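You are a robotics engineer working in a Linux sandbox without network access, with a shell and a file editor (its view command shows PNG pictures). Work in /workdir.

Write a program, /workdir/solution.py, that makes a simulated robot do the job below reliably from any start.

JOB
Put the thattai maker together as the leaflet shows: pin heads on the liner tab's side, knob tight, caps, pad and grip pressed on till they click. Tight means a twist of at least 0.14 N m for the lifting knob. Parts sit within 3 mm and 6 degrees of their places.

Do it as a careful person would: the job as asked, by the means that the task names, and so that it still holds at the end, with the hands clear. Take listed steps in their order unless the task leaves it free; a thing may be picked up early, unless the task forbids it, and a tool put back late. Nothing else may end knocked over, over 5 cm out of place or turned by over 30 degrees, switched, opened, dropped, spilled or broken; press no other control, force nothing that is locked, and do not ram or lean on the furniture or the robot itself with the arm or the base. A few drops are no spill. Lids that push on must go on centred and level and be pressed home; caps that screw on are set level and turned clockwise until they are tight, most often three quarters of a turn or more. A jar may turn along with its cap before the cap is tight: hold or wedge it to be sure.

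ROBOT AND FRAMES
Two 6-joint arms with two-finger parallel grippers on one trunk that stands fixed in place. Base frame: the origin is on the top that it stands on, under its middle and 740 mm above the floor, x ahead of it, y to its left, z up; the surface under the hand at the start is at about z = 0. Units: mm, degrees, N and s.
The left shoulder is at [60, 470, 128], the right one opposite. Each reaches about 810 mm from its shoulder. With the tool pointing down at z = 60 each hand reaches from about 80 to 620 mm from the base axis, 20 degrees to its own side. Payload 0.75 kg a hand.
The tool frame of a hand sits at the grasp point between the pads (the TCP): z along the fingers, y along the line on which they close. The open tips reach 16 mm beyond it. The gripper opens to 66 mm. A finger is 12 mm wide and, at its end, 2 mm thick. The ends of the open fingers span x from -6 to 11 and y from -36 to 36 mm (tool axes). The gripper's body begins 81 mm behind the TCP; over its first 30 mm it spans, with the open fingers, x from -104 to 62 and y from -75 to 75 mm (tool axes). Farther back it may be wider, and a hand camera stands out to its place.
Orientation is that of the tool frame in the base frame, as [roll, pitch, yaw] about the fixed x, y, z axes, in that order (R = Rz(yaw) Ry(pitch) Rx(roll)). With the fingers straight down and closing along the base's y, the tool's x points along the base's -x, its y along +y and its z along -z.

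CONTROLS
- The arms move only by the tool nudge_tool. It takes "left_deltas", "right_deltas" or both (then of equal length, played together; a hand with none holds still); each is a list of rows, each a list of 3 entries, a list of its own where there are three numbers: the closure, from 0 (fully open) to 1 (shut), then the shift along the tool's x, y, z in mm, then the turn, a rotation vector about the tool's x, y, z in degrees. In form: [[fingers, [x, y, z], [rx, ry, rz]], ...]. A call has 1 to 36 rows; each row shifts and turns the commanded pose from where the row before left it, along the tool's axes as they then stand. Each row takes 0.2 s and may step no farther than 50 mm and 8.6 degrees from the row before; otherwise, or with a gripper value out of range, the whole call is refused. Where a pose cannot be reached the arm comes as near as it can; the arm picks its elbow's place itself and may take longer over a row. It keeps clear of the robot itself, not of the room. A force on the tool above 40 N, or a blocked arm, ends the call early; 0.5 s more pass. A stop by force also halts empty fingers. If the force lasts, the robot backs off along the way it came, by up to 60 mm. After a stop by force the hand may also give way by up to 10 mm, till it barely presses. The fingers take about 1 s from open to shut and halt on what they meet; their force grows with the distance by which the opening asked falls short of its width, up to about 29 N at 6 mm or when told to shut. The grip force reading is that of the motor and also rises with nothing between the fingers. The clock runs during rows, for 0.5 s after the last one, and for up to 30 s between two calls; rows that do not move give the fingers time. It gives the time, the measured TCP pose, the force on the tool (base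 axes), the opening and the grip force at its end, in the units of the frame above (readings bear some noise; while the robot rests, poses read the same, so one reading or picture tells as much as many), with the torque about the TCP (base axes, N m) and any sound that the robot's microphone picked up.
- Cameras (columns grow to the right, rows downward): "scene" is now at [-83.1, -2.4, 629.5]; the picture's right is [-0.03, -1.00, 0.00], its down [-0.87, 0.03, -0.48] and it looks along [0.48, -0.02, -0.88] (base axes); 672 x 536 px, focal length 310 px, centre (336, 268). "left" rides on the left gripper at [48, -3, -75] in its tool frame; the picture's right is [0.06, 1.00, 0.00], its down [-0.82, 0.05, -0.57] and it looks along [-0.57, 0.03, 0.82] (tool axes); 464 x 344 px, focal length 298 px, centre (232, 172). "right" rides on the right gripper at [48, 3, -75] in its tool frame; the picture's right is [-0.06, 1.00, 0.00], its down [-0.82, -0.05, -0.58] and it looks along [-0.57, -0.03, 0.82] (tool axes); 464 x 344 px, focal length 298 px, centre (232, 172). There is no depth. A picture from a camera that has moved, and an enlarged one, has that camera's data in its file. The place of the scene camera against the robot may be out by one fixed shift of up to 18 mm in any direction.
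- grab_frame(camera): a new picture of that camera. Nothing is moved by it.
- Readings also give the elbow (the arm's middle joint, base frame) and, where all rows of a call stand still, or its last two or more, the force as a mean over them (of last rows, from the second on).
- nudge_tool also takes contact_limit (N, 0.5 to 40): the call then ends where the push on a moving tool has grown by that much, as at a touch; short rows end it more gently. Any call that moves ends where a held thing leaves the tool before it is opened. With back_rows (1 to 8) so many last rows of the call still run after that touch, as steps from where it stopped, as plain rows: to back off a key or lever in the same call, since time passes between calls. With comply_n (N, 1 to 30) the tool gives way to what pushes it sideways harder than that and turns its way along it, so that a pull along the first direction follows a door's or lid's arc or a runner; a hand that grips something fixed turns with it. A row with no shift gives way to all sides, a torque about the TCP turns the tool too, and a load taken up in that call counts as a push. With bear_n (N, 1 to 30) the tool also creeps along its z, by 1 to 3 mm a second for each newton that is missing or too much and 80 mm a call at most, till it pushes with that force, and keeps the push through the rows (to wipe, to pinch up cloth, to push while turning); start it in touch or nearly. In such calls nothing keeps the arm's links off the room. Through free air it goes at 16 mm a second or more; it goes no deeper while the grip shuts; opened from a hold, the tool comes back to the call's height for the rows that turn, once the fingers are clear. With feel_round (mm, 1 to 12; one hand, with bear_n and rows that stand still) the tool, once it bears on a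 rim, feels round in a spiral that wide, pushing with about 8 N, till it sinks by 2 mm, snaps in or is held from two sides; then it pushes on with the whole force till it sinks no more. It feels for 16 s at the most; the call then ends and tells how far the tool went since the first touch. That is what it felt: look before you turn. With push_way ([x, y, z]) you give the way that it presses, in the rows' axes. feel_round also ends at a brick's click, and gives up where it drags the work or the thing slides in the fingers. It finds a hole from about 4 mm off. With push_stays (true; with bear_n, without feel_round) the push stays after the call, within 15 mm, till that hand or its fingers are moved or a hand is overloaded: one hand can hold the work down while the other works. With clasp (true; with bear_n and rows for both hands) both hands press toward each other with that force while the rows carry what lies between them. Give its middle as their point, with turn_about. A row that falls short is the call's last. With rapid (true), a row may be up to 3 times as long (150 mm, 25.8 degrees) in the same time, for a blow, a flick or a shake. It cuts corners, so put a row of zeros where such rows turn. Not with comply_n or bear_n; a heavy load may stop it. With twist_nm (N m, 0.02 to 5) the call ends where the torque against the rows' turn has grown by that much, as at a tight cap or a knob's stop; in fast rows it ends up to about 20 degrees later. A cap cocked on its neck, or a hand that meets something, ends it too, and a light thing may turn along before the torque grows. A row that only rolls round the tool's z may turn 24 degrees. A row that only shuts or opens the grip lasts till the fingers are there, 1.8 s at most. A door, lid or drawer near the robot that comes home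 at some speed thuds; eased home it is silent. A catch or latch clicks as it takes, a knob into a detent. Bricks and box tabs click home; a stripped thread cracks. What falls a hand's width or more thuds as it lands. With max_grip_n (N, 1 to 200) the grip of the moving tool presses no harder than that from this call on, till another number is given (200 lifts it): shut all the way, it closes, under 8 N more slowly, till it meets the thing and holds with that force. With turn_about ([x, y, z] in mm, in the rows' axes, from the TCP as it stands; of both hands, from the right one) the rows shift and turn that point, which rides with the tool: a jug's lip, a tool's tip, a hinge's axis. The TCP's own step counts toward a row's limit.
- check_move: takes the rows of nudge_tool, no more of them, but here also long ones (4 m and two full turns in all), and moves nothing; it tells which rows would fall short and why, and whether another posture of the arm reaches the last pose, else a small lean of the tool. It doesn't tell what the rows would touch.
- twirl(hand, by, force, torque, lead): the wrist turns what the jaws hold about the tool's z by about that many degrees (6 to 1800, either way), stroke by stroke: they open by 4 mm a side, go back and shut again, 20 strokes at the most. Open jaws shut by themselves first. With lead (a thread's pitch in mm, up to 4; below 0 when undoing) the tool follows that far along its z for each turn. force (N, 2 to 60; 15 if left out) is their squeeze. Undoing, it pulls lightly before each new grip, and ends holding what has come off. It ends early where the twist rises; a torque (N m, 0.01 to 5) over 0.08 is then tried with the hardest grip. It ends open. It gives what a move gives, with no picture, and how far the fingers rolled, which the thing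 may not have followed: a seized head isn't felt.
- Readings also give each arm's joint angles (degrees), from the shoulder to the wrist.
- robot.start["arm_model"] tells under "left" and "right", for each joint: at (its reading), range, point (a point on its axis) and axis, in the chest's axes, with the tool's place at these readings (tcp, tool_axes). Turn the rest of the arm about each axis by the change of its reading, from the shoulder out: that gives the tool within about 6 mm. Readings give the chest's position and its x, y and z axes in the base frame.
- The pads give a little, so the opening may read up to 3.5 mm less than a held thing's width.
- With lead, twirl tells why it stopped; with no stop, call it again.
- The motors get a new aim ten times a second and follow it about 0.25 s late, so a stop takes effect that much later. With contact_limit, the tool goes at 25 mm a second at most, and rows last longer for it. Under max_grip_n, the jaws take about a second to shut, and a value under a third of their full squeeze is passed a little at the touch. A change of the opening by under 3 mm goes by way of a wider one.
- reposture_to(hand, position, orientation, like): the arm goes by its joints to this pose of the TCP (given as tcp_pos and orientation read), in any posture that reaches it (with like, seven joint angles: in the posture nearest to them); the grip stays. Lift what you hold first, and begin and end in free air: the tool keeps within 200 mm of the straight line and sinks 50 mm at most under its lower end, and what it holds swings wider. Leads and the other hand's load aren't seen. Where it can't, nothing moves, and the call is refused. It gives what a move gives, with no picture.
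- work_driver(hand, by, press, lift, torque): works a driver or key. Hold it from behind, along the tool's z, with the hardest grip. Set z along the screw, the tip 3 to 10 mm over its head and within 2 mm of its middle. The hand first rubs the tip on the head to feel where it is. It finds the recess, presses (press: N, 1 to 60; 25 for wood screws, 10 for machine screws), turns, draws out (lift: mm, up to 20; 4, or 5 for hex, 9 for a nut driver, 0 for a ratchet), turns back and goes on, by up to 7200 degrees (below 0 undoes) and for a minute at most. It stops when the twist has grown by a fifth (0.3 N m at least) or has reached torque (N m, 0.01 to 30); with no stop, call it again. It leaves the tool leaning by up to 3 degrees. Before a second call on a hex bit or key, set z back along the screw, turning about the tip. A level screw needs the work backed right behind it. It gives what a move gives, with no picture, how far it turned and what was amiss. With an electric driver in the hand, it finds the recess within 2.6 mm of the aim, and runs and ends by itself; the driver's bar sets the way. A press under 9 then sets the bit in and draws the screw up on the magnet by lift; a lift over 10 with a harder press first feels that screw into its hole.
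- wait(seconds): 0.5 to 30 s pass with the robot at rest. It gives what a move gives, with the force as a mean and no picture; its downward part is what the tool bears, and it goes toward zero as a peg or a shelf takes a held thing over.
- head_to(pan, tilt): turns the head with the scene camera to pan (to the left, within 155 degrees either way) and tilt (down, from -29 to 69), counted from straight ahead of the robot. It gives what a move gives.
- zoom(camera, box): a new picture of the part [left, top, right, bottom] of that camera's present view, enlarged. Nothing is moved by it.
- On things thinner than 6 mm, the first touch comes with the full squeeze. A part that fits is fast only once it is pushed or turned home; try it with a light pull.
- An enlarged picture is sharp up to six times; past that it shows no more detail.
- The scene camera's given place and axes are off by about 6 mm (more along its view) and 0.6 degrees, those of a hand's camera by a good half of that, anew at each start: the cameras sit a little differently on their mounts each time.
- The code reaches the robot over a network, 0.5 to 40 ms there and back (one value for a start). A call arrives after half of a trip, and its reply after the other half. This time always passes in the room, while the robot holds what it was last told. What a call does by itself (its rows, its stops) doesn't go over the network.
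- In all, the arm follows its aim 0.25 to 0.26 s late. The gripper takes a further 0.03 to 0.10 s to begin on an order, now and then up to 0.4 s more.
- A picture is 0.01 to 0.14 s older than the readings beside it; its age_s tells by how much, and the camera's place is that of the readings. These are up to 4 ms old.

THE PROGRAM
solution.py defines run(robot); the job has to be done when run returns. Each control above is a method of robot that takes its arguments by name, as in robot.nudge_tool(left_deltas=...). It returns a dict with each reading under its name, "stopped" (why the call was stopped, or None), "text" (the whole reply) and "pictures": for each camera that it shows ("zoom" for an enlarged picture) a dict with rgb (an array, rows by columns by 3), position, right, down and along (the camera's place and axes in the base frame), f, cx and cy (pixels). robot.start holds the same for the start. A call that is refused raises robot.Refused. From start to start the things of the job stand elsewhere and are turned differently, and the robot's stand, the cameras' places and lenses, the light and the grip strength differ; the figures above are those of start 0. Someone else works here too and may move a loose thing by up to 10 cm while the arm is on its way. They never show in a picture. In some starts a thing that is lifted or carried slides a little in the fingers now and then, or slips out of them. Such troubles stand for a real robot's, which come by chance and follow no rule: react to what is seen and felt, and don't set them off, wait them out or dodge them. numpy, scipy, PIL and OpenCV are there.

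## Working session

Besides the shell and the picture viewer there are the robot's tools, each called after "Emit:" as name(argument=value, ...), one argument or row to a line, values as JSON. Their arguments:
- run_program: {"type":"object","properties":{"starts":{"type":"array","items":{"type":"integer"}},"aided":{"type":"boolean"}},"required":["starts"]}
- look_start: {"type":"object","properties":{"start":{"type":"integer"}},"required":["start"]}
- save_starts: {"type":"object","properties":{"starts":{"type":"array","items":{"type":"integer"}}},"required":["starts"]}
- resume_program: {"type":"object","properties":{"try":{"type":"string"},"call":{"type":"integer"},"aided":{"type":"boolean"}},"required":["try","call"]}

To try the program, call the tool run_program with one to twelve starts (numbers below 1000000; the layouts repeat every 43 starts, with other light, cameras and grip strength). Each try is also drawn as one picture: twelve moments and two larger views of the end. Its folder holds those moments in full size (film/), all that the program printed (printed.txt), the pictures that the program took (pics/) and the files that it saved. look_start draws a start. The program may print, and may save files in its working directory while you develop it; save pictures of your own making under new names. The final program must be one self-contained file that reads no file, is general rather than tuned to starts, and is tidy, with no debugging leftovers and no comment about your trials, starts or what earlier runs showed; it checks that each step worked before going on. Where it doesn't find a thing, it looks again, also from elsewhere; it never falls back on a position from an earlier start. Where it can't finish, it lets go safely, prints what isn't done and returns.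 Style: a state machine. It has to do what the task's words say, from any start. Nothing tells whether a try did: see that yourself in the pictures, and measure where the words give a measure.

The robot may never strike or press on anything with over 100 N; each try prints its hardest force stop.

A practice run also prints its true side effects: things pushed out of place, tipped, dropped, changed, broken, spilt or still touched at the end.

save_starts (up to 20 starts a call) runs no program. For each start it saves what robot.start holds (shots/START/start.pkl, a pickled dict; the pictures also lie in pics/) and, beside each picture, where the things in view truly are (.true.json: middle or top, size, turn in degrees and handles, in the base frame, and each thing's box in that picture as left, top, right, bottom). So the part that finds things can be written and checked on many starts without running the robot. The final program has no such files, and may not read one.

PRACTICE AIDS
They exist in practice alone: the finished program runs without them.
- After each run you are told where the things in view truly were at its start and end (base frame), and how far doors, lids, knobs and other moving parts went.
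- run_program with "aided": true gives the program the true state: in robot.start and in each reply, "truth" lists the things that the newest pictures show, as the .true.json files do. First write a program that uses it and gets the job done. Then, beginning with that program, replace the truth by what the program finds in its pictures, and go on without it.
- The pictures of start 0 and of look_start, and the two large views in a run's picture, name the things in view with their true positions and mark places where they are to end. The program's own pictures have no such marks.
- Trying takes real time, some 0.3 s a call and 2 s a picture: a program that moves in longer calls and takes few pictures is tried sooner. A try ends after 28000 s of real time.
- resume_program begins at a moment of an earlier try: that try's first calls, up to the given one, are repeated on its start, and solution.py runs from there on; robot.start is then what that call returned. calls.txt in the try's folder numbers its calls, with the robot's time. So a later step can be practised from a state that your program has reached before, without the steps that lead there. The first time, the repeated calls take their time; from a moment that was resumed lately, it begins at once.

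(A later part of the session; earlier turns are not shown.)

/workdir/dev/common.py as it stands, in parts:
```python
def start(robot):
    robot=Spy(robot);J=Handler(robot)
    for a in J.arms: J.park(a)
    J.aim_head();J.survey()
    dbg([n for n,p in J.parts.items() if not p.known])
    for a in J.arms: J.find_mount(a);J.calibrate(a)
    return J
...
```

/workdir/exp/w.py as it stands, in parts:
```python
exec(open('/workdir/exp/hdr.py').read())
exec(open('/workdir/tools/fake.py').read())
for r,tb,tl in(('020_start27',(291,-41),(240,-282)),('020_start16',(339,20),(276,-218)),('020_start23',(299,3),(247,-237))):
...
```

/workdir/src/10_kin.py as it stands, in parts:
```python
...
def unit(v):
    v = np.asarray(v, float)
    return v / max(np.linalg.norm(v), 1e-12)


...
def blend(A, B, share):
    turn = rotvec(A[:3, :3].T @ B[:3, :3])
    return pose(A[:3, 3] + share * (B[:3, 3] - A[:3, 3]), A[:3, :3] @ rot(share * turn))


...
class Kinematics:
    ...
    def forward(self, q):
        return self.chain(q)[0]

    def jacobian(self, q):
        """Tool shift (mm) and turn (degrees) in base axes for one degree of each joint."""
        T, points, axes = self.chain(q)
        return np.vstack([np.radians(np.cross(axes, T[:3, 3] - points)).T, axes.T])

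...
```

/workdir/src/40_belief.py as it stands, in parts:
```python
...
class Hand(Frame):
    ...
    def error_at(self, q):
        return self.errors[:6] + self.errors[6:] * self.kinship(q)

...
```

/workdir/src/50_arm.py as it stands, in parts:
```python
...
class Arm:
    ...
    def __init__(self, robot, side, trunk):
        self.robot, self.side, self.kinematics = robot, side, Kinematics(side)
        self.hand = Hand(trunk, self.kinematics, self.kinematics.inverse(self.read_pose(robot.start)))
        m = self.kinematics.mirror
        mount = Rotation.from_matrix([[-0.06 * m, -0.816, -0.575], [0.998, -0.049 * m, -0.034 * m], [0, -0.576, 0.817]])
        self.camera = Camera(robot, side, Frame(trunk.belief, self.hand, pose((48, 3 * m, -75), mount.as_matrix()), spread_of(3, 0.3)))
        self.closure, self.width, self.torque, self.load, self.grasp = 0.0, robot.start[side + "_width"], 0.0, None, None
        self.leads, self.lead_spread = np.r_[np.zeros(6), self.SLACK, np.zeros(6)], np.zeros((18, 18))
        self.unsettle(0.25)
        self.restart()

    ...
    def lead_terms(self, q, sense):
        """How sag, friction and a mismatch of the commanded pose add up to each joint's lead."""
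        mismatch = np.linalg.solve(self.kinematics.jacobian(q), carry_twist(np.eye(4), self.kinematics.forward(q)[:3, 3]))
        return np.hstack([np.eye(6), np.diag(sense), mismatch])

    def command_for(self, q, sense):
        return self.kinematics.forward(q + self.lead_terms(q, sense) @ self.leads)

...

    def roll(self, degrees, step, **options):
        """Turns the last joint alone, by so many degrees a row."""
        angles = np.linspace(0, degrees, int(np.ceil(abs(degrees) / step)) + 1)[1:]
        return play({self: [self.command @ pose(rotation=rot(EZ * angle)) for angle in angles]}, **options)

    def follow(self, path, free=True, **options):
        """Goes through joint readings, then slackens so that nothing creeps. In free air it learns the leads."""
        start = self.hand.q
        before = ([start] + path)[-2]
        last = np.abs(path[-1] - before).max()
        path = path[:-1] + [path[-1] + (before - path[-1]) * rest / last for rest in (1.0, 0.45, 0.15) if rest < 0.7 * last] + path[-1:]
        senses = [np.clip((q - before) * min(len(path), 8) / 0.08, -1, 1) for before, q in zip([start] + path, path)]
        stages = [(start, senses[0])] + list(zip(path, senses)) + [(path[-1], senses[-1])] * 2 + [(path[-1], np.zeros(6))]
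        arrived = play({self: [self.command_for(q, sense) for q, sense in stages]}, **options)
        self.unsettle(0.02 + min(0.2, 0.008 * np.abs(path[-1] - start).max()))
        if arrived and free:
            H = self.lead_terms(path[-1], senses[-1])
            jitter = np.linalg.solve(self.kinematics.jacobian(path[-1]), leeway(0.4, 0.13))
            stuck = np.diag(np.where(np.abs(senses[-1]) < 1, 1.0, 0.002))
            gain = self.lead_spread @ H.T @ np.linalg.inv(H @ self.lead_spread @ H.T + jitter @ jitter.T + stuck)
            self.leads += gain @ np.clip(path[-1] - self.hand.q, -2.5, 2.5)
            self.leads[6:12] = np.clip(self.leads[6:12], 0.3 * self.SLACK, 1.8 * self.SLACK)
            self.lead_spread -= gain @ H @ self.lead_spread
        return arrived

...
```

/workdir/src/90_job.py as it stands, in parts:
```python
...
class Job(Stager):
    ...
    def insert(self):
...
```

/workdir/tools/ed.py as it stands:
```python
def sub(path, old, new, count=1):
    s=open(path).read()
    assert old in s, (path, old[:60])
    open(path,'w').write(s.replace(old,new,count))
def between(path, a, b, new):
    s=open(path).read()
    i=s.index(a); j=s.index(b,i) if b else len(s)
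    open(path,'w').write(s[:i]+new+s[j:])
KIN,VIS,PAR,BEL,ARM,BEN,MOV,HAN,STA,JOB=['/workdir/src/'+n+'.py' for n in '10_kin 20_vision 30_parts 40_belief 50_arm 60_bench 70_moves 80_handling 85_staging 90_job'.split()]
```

```bash
cd /workdir && cat src/20_vision.py; cat dev/log.py dev/job.py; cat tools/lg.sh tools/seg.sh
```

```text
# ---------------------------------------------------------------- solid models

def box(x, y, z, bevel=0.0):
    """Corner points of a box, with its edges bevelled."""
    lo, hi = np.sort([x, y, z], axis=1).T.astype(float)
    signs = np.array([(i, j, k) for i in (-1, 1) for j in (-1, 1) for k in (-1, 1)])
    return np.vstack([(lo + hi) / 2 + signs * ((hi - lo) / 2 - bevel * (1 - e)) for e in np.eye(3)])


def lathe(profile, axis=2, centre=(0, 0, 0), sides=32):
    """Points of a turned solid from (height, radius) pairs along a coordinate axis."""
    a = np.linspace(0, 2 * np.pi, sides, endpoint=False)
    points = np.vstack([np.c_[r * np.cos(a), r * np.sin(a), np.full(sides, h)] for h, r in profile])
    return np.roll(points, axis + 1, axis=1) + centre


class Shape:
    """A union of convex solids, each given by its points, with the edges that a camera may see."""

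    def __init__(self, solids):
        self.points = np.vstack(solids)
        self.middle = (self.points.min(0) + self.points.max(0)) / 2
        self.radius = np.linalg.norm(self.points - self.middle, axis=1).max()
        self.solids, edges = [], []
        for number, points in enumerate(solids):
            hull = ConvexHull(points)
            middle = (points.min(0) + points.max(0)) / 2
            self.solids.append((np.unique(np.round(hull.equations, 4), axis=0), middle,
                                np.linalg.norm(points - middle, axis=1).max()))
            face, corner = np.nonzero(hull.neighbors > np.arange(len(hull.neighbors))[:, None])
            one, other = hull.equations[face], hull.equations[hull.neighbors[face, corner]]
            a, b = (points[hull.simplices[face, (corner + k) % 3]] for k in (1, 2))
            pieces = np.ceil(np.linalg.norm(b - a, axis=1) / 6).astype(int) * ((one * other)[:, :3].sum(1) < 0.99995)
            which = np.repeat(np.arange(len(a)), pieces)
            step = (b - a)[which] / pieces[which, None]
            begin = a[which] + step * (np.arange(len(which)) - (np.cumsum(pieces) - pieces)[which])[:, None]
            edges.append(np.c_[begin, step, one[which], other[which], np.full(len(which), number)])
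        self.begin, self.step, self.one, self.other, self.owner = np.split(np.vstack(edges), [3, 6, 10, 14], axis=1)
        corners = np.vstack([self.points, self.begin])
        self.skeleton = corners[np.unique(np.floor(corners / (2 + self.radius / 25)), axis=0, return_index=True)[1]]
        self.sharp = (self.one * self.other)[:, :3].sum(1) < np.cos(np.radians(35))

    def outline(self, eye):
        """Which edge pieces are silhouettes or creases that face an eye point."""
        one, other = self.one @ np.r_[eye, 1] > 0, self.other @ np.r_[eye, 1] > 0
        return np.flatnonzero((one != other) | (one & other & self.sharp))

    def hides(self, points, eye, margin):
        """Which points the shape, grown by a margin, hides from the eye."""
        hidden = np.zeros(len(points), bool)
        rays = points - eye
        lengths = (rays ** 2).sum(1)
        for planes, middle, radius in self.solids:
            nearest = np.clip(rays @ (middle - eye) / lengths, 0, 1)[:, None] * rays + eye - middle
            near = np.flatnonzero(~hidden & ((nearest ** 2).sum(1) < (radius + 2 * abs(margin)) ** 2))
            if len(near):
                slope = rays[near] @ planes[:, :3].T + 1e-9
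                crossing = (margin - planes @ np.r_[eye, 1]) / slope
                enter = np.where(slope < 0, crossing, 0).max(1).clip(0, None)
                leave = np.where(slope > 0, crossing, 1).min(1).clip(None, 1)
                hidden[near] = enter < leave
        return hidden

    def distance(self, points):
        """A lower bound of each point's distance from the shape; negative inside."""
        best = np.full(len(points), np.inf)
        for planes, middle, radius in self.solids:
            d = np.linalg.norm(points - middle, axis=1) - radius
            near = d < 25
            if near.any():
                d[near] = np.maximum(d[near], (points[near] @ planes[:, :3].T + planes[:, 3]).max(1))
            best = np.minimum(best, d)
        return best


# ---------------------------------------------------------------- pictures and model fitting

class View:
    """One picture with its camera (T: camera axes right, down, along in the world)."""

    def __init__(self, picture, T=None):
        self.rgb = np.asarray(picture["rgb"])
        self.f, self.centre = float(picture["f"]), vec(picture["cx"], picture["cy"]) - 0.5
        self.size = vec(*self.rgb.shape[1::-1])
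        axes = np.column_stack([picture[k] for k in ("right", "down", "along")])
        self.T = pose(picture["position"], Rotation.from_matrix(axes).as_matrix()) if T is None else T
        smooth = cv2.GaussianBlur(np.sqrt(self.rgb.astype(np.float32) + 20) * 22, (0, 0), 0.9)
        self.gx, self.gy = (cv2.Sobel(smooth, cv2.CV_32F, *d, scale=0.125) for d in ((1, 0), (0, 1)))
        self.grain = max(0.35, float(np.median(np.sqrt((self.gx ** 2 + self.gy ** 2).sum(2)))))
        self.blurred = {}

    def project(self, points):
        local = apply(inv(self.T), points)
        return local[..., :2] / np.maximum(local[..., 2:], 1e-3) * self.f + self.centre, local[..., 2]

    def contains(self, pixels, border=3):
        return ((pixels > border) & (pixels < self.size - 1 - border)).all(-1)

    def ray(self, pixels):
        pixels = (np.asarray(pixels, float) - self.centre) / self.f
        return np.concatenate([pixels, np.ones(pixels.shape[:-1] + (1,))], -1) @ self.T[:3, :3].T

    def on_level(self, pixels, height):
        rays = self.ray(pixels)
        return self.T[:3, 3] + rays * (height - self.T[2, 3]) / rays[..., 2:]

    def edge_maps(self, blur):
        """Nearness to an edge, for eight directions of the edge's normal."""
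        if not self.blurred:
            xx, yy, xy = (cv2.GaussianBlur((a * b).sum(2), (0, 0), 0.7)
                          for a, b in ((self.gx, self.gx), (self.gy, self.gy), (self.gx, self.gy)))
            angle, strength = np.arctan2(2 * xy, xx - yy) / 2, np.sqrt(np.hypot(2 * xy, xx - yy)) / self.grain
            thin = cv2.Canny(*((50 * strength * f(angle)).astype(np.int16) for f in (np.cos, np.sin)), 90, 170, L2gradient=True)
            self.blurred[0] = np.array([
                cv2.distanceTransform(((thin == 0) | (np.abs(np.sin(angle - k * np.pi / 8)) > 0.33)).astype(np.uint8),
                                      cv2.DIST_L2, 3) for k in range(8)]).clip(0, 500)
        if blur not in self.blurred:
            self.blurred[blur] = np.exp(-0.5 * (self.blurred[0] / blur) ** 2)
        return self.blurred[blur]

    def find_edges(self, pixels, normals, reach):
        """Offset along each normal to the likeliest edge, and that edge's clearness from 0 to 1."""
        steps = np.arange(-np.ceil(2.5 * reach) - 1, np.ceil(2.5 * reach) + 2)
        tangents = normals[:, ::-1] * (1, -1)
        grid = pixels[:, None] + normals[:, None] * steps[:, None]
        gx, gy = (sum(cv2.remap(g, (grid + k * tangents[:, None]).astype(np.float32), None, cv2.INTER_LINEAR)
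                      for k in (-2, 0, 2)) / 3 for g in (self.gx, self.gy))
        across, along = (((gx * d[:, 0, None, None] + gy * d[:, 1, None, None]) ** 2).sum(2) for d in (normals, tangents))
        g = np.sqrt(across) / self.grain
        before, here, after = g[:, :-2], g[:, 1:-1], g[:, 2:]
        offset = steps[1:-1] + np.clip(0.5 * (after - before) / np.maximum(2 * here - before - after, 1e-6), -0.5, 0.5)
        clear = here ** 4 / (here ** 4 + 2.2 ** 4) * (across / (across + along + 1e-9))[:, 1:-1] ** 3
        clear *= (here >= before) & (here > after)
        best = (clear * np.sqrt(here) * np.exp(-0.5 * (offset / reach) ** 2)).argmax(1)
        rows = np.arange(len(pixels))
        return offset[rows, best], clear[rows, best]


def visible_edges(view, bodies, screens=(), spacing=5.0):
    """Points, directions and owners of the visible edges of (shape, pose) bodies; screens (shape, pose, margin) hide."""
    eye, found = view.T[:3, 3], [np.zeros((0, 8))]
    for number, (shape, T) in enumerate(bodies):
        pieces = shape.outline(apply(inv(T), eye))
        begin, step = apply(T, shape.begin[pieces]), shape.step[pieces] @ T[:3, :3].T
        (a, near), (b, far) = view.project(begin), view.project(begin + step)
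        length = np.linalg.norm(b - a, axis=1) * ((np.minimum(near, far) > 20) & (view.contains(a) | view.contains(b)))
        ends = np.cumsum(length)
        marks = np.arange(spacing / 2, ends[-1], spacing)
        i = np.searchsorted(ends, marks)
        points = begin[i] + step[i] * (1 - (ends[i] - marks) / length[i])[:, None]
        found.append(np.c_[points, step[i] / np.linalg.norm(step[i], axis=1)[:, None], np.full(len(i), number),
                           shape.owner[pieces[i]]])
    found = np.vstack(found)
    found = found[view.contains(view.project(found[:, :3])[0])]
    for shape, T, margin in list(screens) + [(shape, T, -0.08) for shape, T in bodies]:
        back = inv(T)
        found = found[~shape.hides(apply(back, found[:, :3]), apply(back, eye), margin)]
    return found[:, :3], found[:, 3:6], found[:, 6:].astype(int)


def image_motion(view, points, directions, pivot):
    """Pixels, edge normals, and how the pixels move with a twist (mm, degrees) about a pivot."""
    pixels, depth = view.project(points)
    slope = (pixels - view.centre) / view.f
    shift = (view.T[:3, :2].T[None] - slope[:, :, None] * view.T[:3, 2]) * (view.f / depth)[:, None, None]
    tangents = np.einsum("nij,nj->ni", shift, directions)
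    normals = tangents[:, ::-1] * (1, -1) / (np.linalg.norm(tangents, axis=1)[:, None] + 1e-9)
    return pixels, normals, np.concatenate([shift, np.radians(np.cross((points - pivot)[:, None], shift))], 2)


def twist_pose(twist, pivot):
    R = rot(twist[3:])
    return pose(pivot + twist[:3] - R @ pivot, R)


def leeway(shift, turn, axes=np.eye(3)):
    """Columns of twists: one standard deviation along and about each of the given axes."""
    columns = np.kron(np.eye(2), axes) * np.r_[np.broadcast_to(shift, 3), np.broadcast_to(turn, 3)]
    return columns[:, columns.any(0)]


class Fit:
    """The rigid motion, within a given leeway about a pivot, that lays model edges on a picture's edges."""

    def __init__(self, view, bodies, pivot, freedom, screens=(), search=True):
        self.view, self.bodies, self.pivot, self.freedom, self.screens = view, bodies, pivot, freedom, screens
        self.motion, self.score, self.count, self.merit = np.eye(4), 0.0, 0, -np.inf
        self.amounts = np.zeros(freedom.shape[1])
        self.spread = np.eye(freedom.shape[1])
        self.scores, self.counts = np.zeros(len(bodies)), np.zeros(len(bodies), int)
        for start in [self.amounts] + (self.search() if search else []):
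            self.refine(start)

    def edges(self, amounts, spacing):
        motion = twist_pose(self.freedom @ amounts, self.pivot)
        points, directions, owners = visible_edges(self.view, [(s, motion @ T) for s, T in self.bodies], self.screens, spacing)
        return apply(inv(motion), points), directions @ motion[:3, :3], owners[:, 0]

    def search(self):
        """Promising starts from a shrinking random search over the whole leeway."""
        view, random = self.view, np.random.default_rng(0)
        points, directions, _ = self.edges(self.amounts, 6.0)
        if len(points) < 8:
            return []
        some = random.permutation(len(points))[:220]
        pixels, normals, flow = image_motion(view, points[some], directions[some], self.pivot)
        flow = (flow @ self.freedom).astype(np.float32)
        bins = np.round(np.arctan2(normals[:, 1], normals[:, 0]) * 8 / np.pi).astype(int) % 8
        across = np.einsum("ni,nik->nk", normals, flow)
        power, modes = np.linalg.eigh(across.T @ across / len(across))
        if power.max() < 1.5:
            return []
        trials = random.normal(size=(1500, len(power))) * 1.3
        for blur in [b for b in (12, 12, 6, 6, 3, 3, 2) if b < 3 + np.sqrt(power.max())]:
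            moved = np.clip(np.rint(pixels + np.einsum("nik,tk->tni", flow, trials.astype(np.float32), optimize=True)),
                            0, view.size - 1).astype(int)
            merit = view.edge_maps(blur)[bins, moved[..., 1], moved[..., 0]].mean(1) - 0.003 * (trials ** 2).sum(1)
            ranked = trials[np.argsort(-merit)]
            jitter = np.minimum(0.6, 0.45 * blur / np.sqrt(np.maximum(power, 1e-9)))
            trials = np.vstack([ranked[:40], np.repeat(ranked[:40], 15, 0) + random.normal(size=(600, len(power))) * jitter @ modes.T])
        starts = [ranked[0]]
        for trial in ranked[1:150]:
            if len(starts) < 3 and min(np.abs(across @ (trial - s)).mean() for s in starts) > 3:
                starts.append(trial)
        return starts

    def refine(self, amounts):
        """Robust least squares from one start; the result is kept if it is the best so far."""
        view = self.view
        for reaches in ((4, 4, 3, 3), (2, 2, 1.5, 1.5, 1.5)):
            points, directions, owners = self.edges(amounts, 4.0)
            if len(points) < 8:
                return
            for reach in reaches:
                motion = twist_pose(self.freedom @ amounts, self.pivot)
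                pixels, normals, flow = image_motion(view, apply(motion, points), directions @ motion[:3, :3].T,
                                                     apply(motion, self.pivot))
                offset, clear = view.find_edges(pixels, normals, reach)
                J = np.einsum("ni,nik->nk", normals, flow) @ self.freedom
                weight = clear / (1 + (offset / reach) ** 2) ** 2 / 6.0
                spread = np.linalg.inv(J.T @ (J * weight[:, None]) + np.eye(len(amounts)))
                amounts = amounts + spread @ (J.T @ (weight * offset) - amounts)
        match = clear * np.exp(-0.5 * (offset / 1.5) ** 2)
        merit = match.sum() / (len(match) + 5) - 0.003 * amounts @ amounts
        if merit > self.merit:
            self.merit, self.score, self.count, self.amounts, self.spread = merit, match.mean(), len(match), amounts, spread
            self.motion = twist_pose(self.freedom @ amounts, self.pivot)
            self.counts = np.bincount(owners, minlength=len(self.bodies))
            self.scores = np.bincount(owners, match, len(self.bodies)) / np.maximum(self.counts, 1)

# ---- DEV
import time,pickle,os,traceback
np.set_printoptions(precision=2,suppress=True,linewidth=200)
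_LOG=open('log.txt','w');_ST=dict(n=0,clock=0,truth={},k=0)
def dbg(*a):
    print(f"[{_ST['n']} {_ST['clock']:.0f}s]",*a,file=_LOG);_LOG.flush()
class Spy:
    def __init__(s,r): s._r=r;s.start=r.start;s.Refused=r.Refused
    def __getattr__(s,k):
        f=getattr(s._r,k)
        def g(**kw):
            _ST['n']+=1
            r=f(**kw);_ST['clock']=r.get('clock',_ST['clock'])
            if 'truth' in r and r['truth']: _ST['truth']=r['truth']
            if k not in('zoom','grab_frame'):
                t=[l for l in r['text'].split('\n') if l and not l.startswith(('clock','left_','right_','chest','head ','left joints allow','right joints allow'))]
                t=' '.join(t)
                if r['stopped'] or k not in('nudge_tool','wait','head_to') or len(t)>0: dbg('  >>',k,'stopped=',r['stopped'],t[:400])
            return r
        return g
def ovl(view,bodies,screens,flip):
    im=view.rgb.copy()
    im=(255*(im/255.)**.75).astype(np.uint8)
    X=visible_edges(view,bodies,screens,4.0)[0]
    for u,v in np.rint(view.project(X)[0]).astype(int): im[v,u]=(255,0,255)
    return im[::-1,::-1] if flip else im
_obs=Bench.observe
def observe(self,camera,view,parts,anchor,slack=.12,**k):
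    t=time.process_time();fit=_obs(self,camera,view,parts,anchor,slack,**k)
    name='all' if anchor is self.world else parts[0].kind
    if fit is None: dbg('   obs',camera.name,name,'none');return fit
    dbg('   obs',camera.name,name,f'{fit.score:.2f} n{fit.count}',fit.freedom@fit.amounts,f'a{np.linalg.norm(fit.amounts):.1f} {time.process_time()-t:.1f}s')
    view.T=camera.frame.T
    with open('views.pkl','ab') as f: pickle.dump(dict(n=_ST['n'],cam=camera.name,T=view.T,f=view.f,c=view.centre,name=name,score=fit.score,bodies=[(p.kind,p.T) for p in self.parts.values() if p.known],hands=[(a.T,a.width) for a in self.arms],vn=view.n),f)
    return fit
Bench.observe=observe
_view=Camera.view
def view(self,*a,**k):
    v=_view(self,*a,**k)
    if v is not None: v.n=_ST['n']
    return v
Camera.view=view
_follow=Arm.follow
def follow(self,path,free=True,**k):
    ok=_follow(self,path,free,**k);A=self.kinematics.forward(path[-1]);B=self.kinematics.forward(self.hand.q)
    dbg('   mv',self.side[0],len(path),'' if free else 'C',self.T[:3,3].round(1),'err',B[:3,3]-A[:3,3],'dq',self.hand.q-path[-1],'w',self.width,'' if ok else 'STOP')
    return ok
Arm.follow=follow
KIND={'hinged base':'base','liner disc':'liner','top plate':'plate','lever arm':'lever','hinge pin':'pin','pin cap':'cap','lifting knob':'knob','pressure pad':'pad','hand grip':'grip','teal parts board':'board'}
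def desc(p):
    T=p.T
    return f"{p.middle.round(1)} "+(f"tilt {angle_between(T[:3,2],EZ):.0f} hd {heading(T[:3,2]):.0f}" if p.kind in TURNED else f"yaw {heading(T[:3,0]):.1f} tilt {angle_between(T[:3,2],EZ):.1f}")

def _wrap(cls,name,after):
    f=getattr(cls,name)
    def g(self,*a,**k):
        t=time.process_time();r=f(self,*a,**k);after(self,r,a,time.process_time()-t);return r
    setattr(cls,name,g)
def _state(name):
    f=getattr(Job,name)
    def g(self):
        dbg('=====',name,self.step.name)
        try: return f(self)
        except Setback as e:
            dbg('SETBACK',self.step.name,name,e,'@',' '.join(f'{x.name}' for x in traceback.extract_tb(e.__traceback__)[2:] if x.name!='g'));raise
    setattr(Job,name,g)
for _n in 'take_stock search place_base fetch regrasp present insert back_up press screw release verify recover finish give_up final_check'.split():
    if hasattr(Job,_n): _state(_n)
def _inhand(a):
    if not a or not a.load: return ''
    D=inv(a.grasp.pinch)@a.load.local@a.grasp.tool@a.grasp.pinch
    return f'inhand {D[:3,3].round(1)} {rotvec(D).round(1)}'
_wrap(Job,'inspect',lambda s,r,a,t:dbg('INS',s.step.name,a,f'seen {r:.2f}',np.round(s.misfit(),1),_inhand(s.arm)))
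_wrap(Job,'verify',lambda s,r,a,t:dbg('DONE',s.step.name,np.round(s.misfit(),1),'base',desc(s.base)))
_wrap(Bench,'survey',lambda s,r,a,t:dbg('SURVEY missing',[n for n,p in s.parts.items() if not p.known],'base',desc(s.base),'pad',desc(s.parts['pad']),'knob',desc(s.parts['knob']),f'{t:.0f}s'))
_wrap(Handler,'pinch',lambda s,r,a,t:dbg('PINCH',a[0].side,a[1].kind,desc(a[1]),'w',a[0].width,'q',a[0].hand.q.round(0),'tilt',round(angle_between(a[0].T[:3,2],-EZ)),'off',(inv(a[0].T)@a[1].T@a[2].tool)[:3,3].round(1)))
_wrap(Stager,'lay_down',lambda s,r,a,t:dbg('LAID',a[1][:3,3].round(0),a[1][:3,2].round(1)))
_wrap(Stager,'slide_base',lambda s,r,a,t:dbg('SLID',desc(s.base),round(s.site_cost(s.base.T),2)))
_wrap(Stager,'best_stroke',lambda s,r,a,t:r and dbg('STROKE',a,round(r[0],2),r[1].side,len(r[3]),r[3][-1][:3,3],round(heading(r[3][-1][:3,0])),f'{t:.0f}s'))
_wrap(Stager,'best_layout',lambda s,r,a,t:dbg('LAYOUT',len(a[1]),len(a[2]),r and round(r[0],2),f'{t:.0f}s'))
_wrap(Job,'fittings',lambda s,r,a,t:dbg('FITTINGS',sorted((round(float(c),1),x.side[0]) for c,x,g in r)[:3]))
_wrap(Arm,'roll',lambda s,r,a,t:dbg('ROLL',np.round(a,1),r,'q',round(s.hand.q[5],1),'lag',round(s.hand.q[5]-s.kinematics.inverse(s.command)[5],2),'tq',round(s.torque,2)))
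_wrap(Arm,'leaning',lambda s,r,a,t:len(a)>1 and dbg('LEAN',s.side,a[0].round(1),s.T[:3,3].round(1)))
_run=run
def run(robot): _run(Spy(robot))
#!/bin/bash
# lg.sh run pattern [width]
grep -E "$2" /workdir/runs/$1/log.txt | sed 's/dq \[[^]]*\]//; s/  */ /g; s/\[ /[/g; s/array//g; s/\.0\([],)]\)/\1/g' | cut -c1-${3:-220}
#!/bin/bash
# seg.sh run from to pattern [width]   (call numbers)
awk -v a=$2 -v b=$3 '{n=substr($1,2)+0} n>=a&&n<=b' /workdir/runs/$1/log.txt | grep -E "$4" | sed 's/dq \[[^]]*\]//; s/^\[\([0-9]*\) [0-9]*s\]/\1/; s/  */ /g; s/\[ /[/g; s/ \]/]/g; s/array//g' | cut -c1-${5:-170}
```

```bash
cd /workdir && cp -r src exp/src_s3 && cat > /tmp/e1.py <<'EOF'
import sys; sys.path.insert(0,'/workdir/tools'); from ed import *
# A: load sag, adaptive leads
sub(ARM,'''self.closure, self.width, self.torque, self.load, self.grasp = 0.0, robot.start[side + "_width"], 0.0, None, None
''','''self.closure, self.width, self.torque = 0.0, robot.start[side + "_width"], 0.0
        self.load, self.grasp, self.weight = None, None, 0.0
''')
between(ARM,'    def command_for(','    def roll(','''    def command_for(self, q, sense, force=0.0):
        """The command that gives these readings while the tool bears its load and pushes with a force."""
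        bend = np.degrees(self.kinematics.jacobian(q + self.hand.error_at(q))[:3]).T @ (force + EZ * self.weight) / 1000 / self.STIFFNESS
        return self.kinematics.forward(q + bend + self.lead_terms(q, sense) @ self.leads)

    def leaning(self, force, advancing=False):
        """Commands under which the tool, where it stands, comes to push with a force."""
        J = self.kinematics.jacobian(self.hand.q + self.hand.error_at(self.hand.q))
        sense = np.clip(np.linalg.solve(J, np.r_[unit(force), 0, 0, 0]) / 0.05, -1, 1) * advancing
        goal = self.command_for(self.hand.q, sense, force)
        return [blend(self.command, goal, share) for share in (0.2, 0.4, 0.6, 0.8, 1, 1, 1)]

''')
sub(ARM,'''            gain = self.lead_spread @ H.T @ np.linalg.inv(H @ self.lead_spread @ H.T + jitter @ jitter.T + stuck)
            self.leads += gain @ np.clip(path[-1] - self.hand.q, -2.5, 2.5)
''','''            miss, noise = np.clip(path[-1] - self.hand.q, -2.5, 2.5), jitter @ jitter.T + stuck
            self.lead_spread[:6, :6] += np.diag(np.maximum(miss ** 2 - 4 * np.diag(H @ self.lead_spread @ H.T + noise), 0))
            gain = self.lead_spread @ H.T @ np.linalg.inv(H @ self.lead_spread @ H.T + noise)
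            self.leads += gain @ miss
''')
EOF
python3 /tmp/e1.py; cat tools/ed.py; grep -n "obs.*knob" runs/020_start27/log.txt | cut -c1-90 | head -30
```

```text
def sub(path, old, new, count=1):
    s=open(path).read()
    assert old in s, (path, old[:60])
    open(path,'w').write(s.replace(old,new,count))
def between(path, a, b, new):
    s=open(path).read()
    i=s.index(a); j=s.index(b,i) if b else len(s)
    open(path,'w').write(s[:i]+new+s[j:])
KIN,VIS,PAR,BEL,ARM,BEN,MOV,HAN,STA,JOB=['/workdir/src/'+n+'.py' for n in '10_kin 20_vision 30_parts 40_belief 50_arm 60_bench 70_moves 80_handling 85_staging 90_job'.split()]
14:[18 17s]    obs scene knob 0.58 n126 [-0.75 -0.98  2.7   0.11 -0.04 -0.06] a0.4 0.1s
188:[121 245s]    obs scene knob none
189:[121 245s]    obs scene knob 0.88 n44 [-0.38 -0.52  1.05  0.27 -0.05  0.02] a0.3 0.0s
282:[174 342s]    obs scene knob none
283:[174 342s]    obs scene knob 0.88 n44 [-0.33 -0.49  0.95  0.28 -0.12  0.01] a0.3 0.0s
477:[300 560s]    obs left knob 0.71 n77 [ 0.05  0.68  1.21 -0.04  0.02 -0.05] a0.7 0.0s
478:[301 560s]    obs left knob 0.47 n149 [ 0.11  0.88  2.18 -0.11  0.02 -0.38] a1.3 0.1s
481:[303 563s]    obs left knob 0.66 n89 [ 0.26  0.44  0.95 -0.14  0.07 -0.01] a0.8 0.0s
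482:[304 563s]    obs left knob 0.46 n148 [ 0.18  0.72  1.61 -0.22  0.16 -0.09] a1.2 0.1s
495:[316 594s]    obs left knob 0.44 n130 [ 0.07  1.38 -1.01 -0.37  0.6  -0.04] a0.9 0.1s
498:[317 594s]    obs right knob 0.75 n139 [ 0.15  3.29 -1.67 -1.08 -0.87 -0.04] a1.7 0.1s
501:[318 594s]    obs scene knob none
509:[323 603s]    obs left knob 0.48 n117 [-0.07 -0.07  0.1   0.14  0.02 -0.02] a0.3 0.1s
512:[324 603s]    obs right knob 0.69 n134 [-0.48  2.3  -0.74  0.4   0.17  0.06] a1.5 0.1s
515:[325 603s]    obs scene knob none
521:[327 607s]    obs left knob 0.48 n120 [-0.05 -0.25  0.2  -0.06  0.15  0.01] a0.3 0.1s
524:[328 607s]    obs right knob 0.69 n137 [-0.05 -0.96  0.03  1.73 -0.65 -0.02] a1.6 0.1s
527:[329 607s]    obs scene knob none
534:[333 626s]    obs left knob 0.45 n122 [ 0.4  -0.24  0.58 -0.26 -0.64  0.  ] a0.6 0.1s
537:[334 626s]    obs scene knob 0.54 n74 [-0.46  0.12  6.53  0.11 -0.14  0.2 ] a2.1 0.2s
542:[340 641s]    obs left knob 0.48 n135 [-0.46  0.28  0.08 -0.05 -0.15 -0.  ] a0.5 0.1s
545:[341 641s]    obs scene knob none
552:[347 661s]    obs left knob 0.45 n121 [-0.06  0.1   0.16 -0.75 -1.08 -0.02] a0.6 0.1s
555:[348 661s]    obs scene knob 0.52 n64 [-0.33  0.49 -0.39  0.67  0.11  0.05] a1.1 0.2s
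560:[354 676s]    obs left knob 0.47 n130 [-0.   -0.47  0.58 -0.16 -0.21  0.04] a0.5 0.1s
563:[355 676s]    obs scene knob none
571:[362 698s]    obs left knob 0.43 n121 [ 0.43 -0.09  0.2  -0.63 -0.74 -0.06] a0.6 0.1s
574:[363 698s]    obs scene knob 0.58 n66 [-0.57  0.36 -0.42  0.35 -0.03  0.04] a1.0 0.2s
579:[369 713s]    obs left knob 0.49 n133 [-0.02 -0.42  0.42 -0.2  -0.48 -0.03] a0.5 0.1s
582:[370 713s]    obs scene knob none
```

```bash
cd /workdir && python3 tools/show.py '020_start27' 304 323 324 -c 3 -s 0.9
```

```text
(no output)
```

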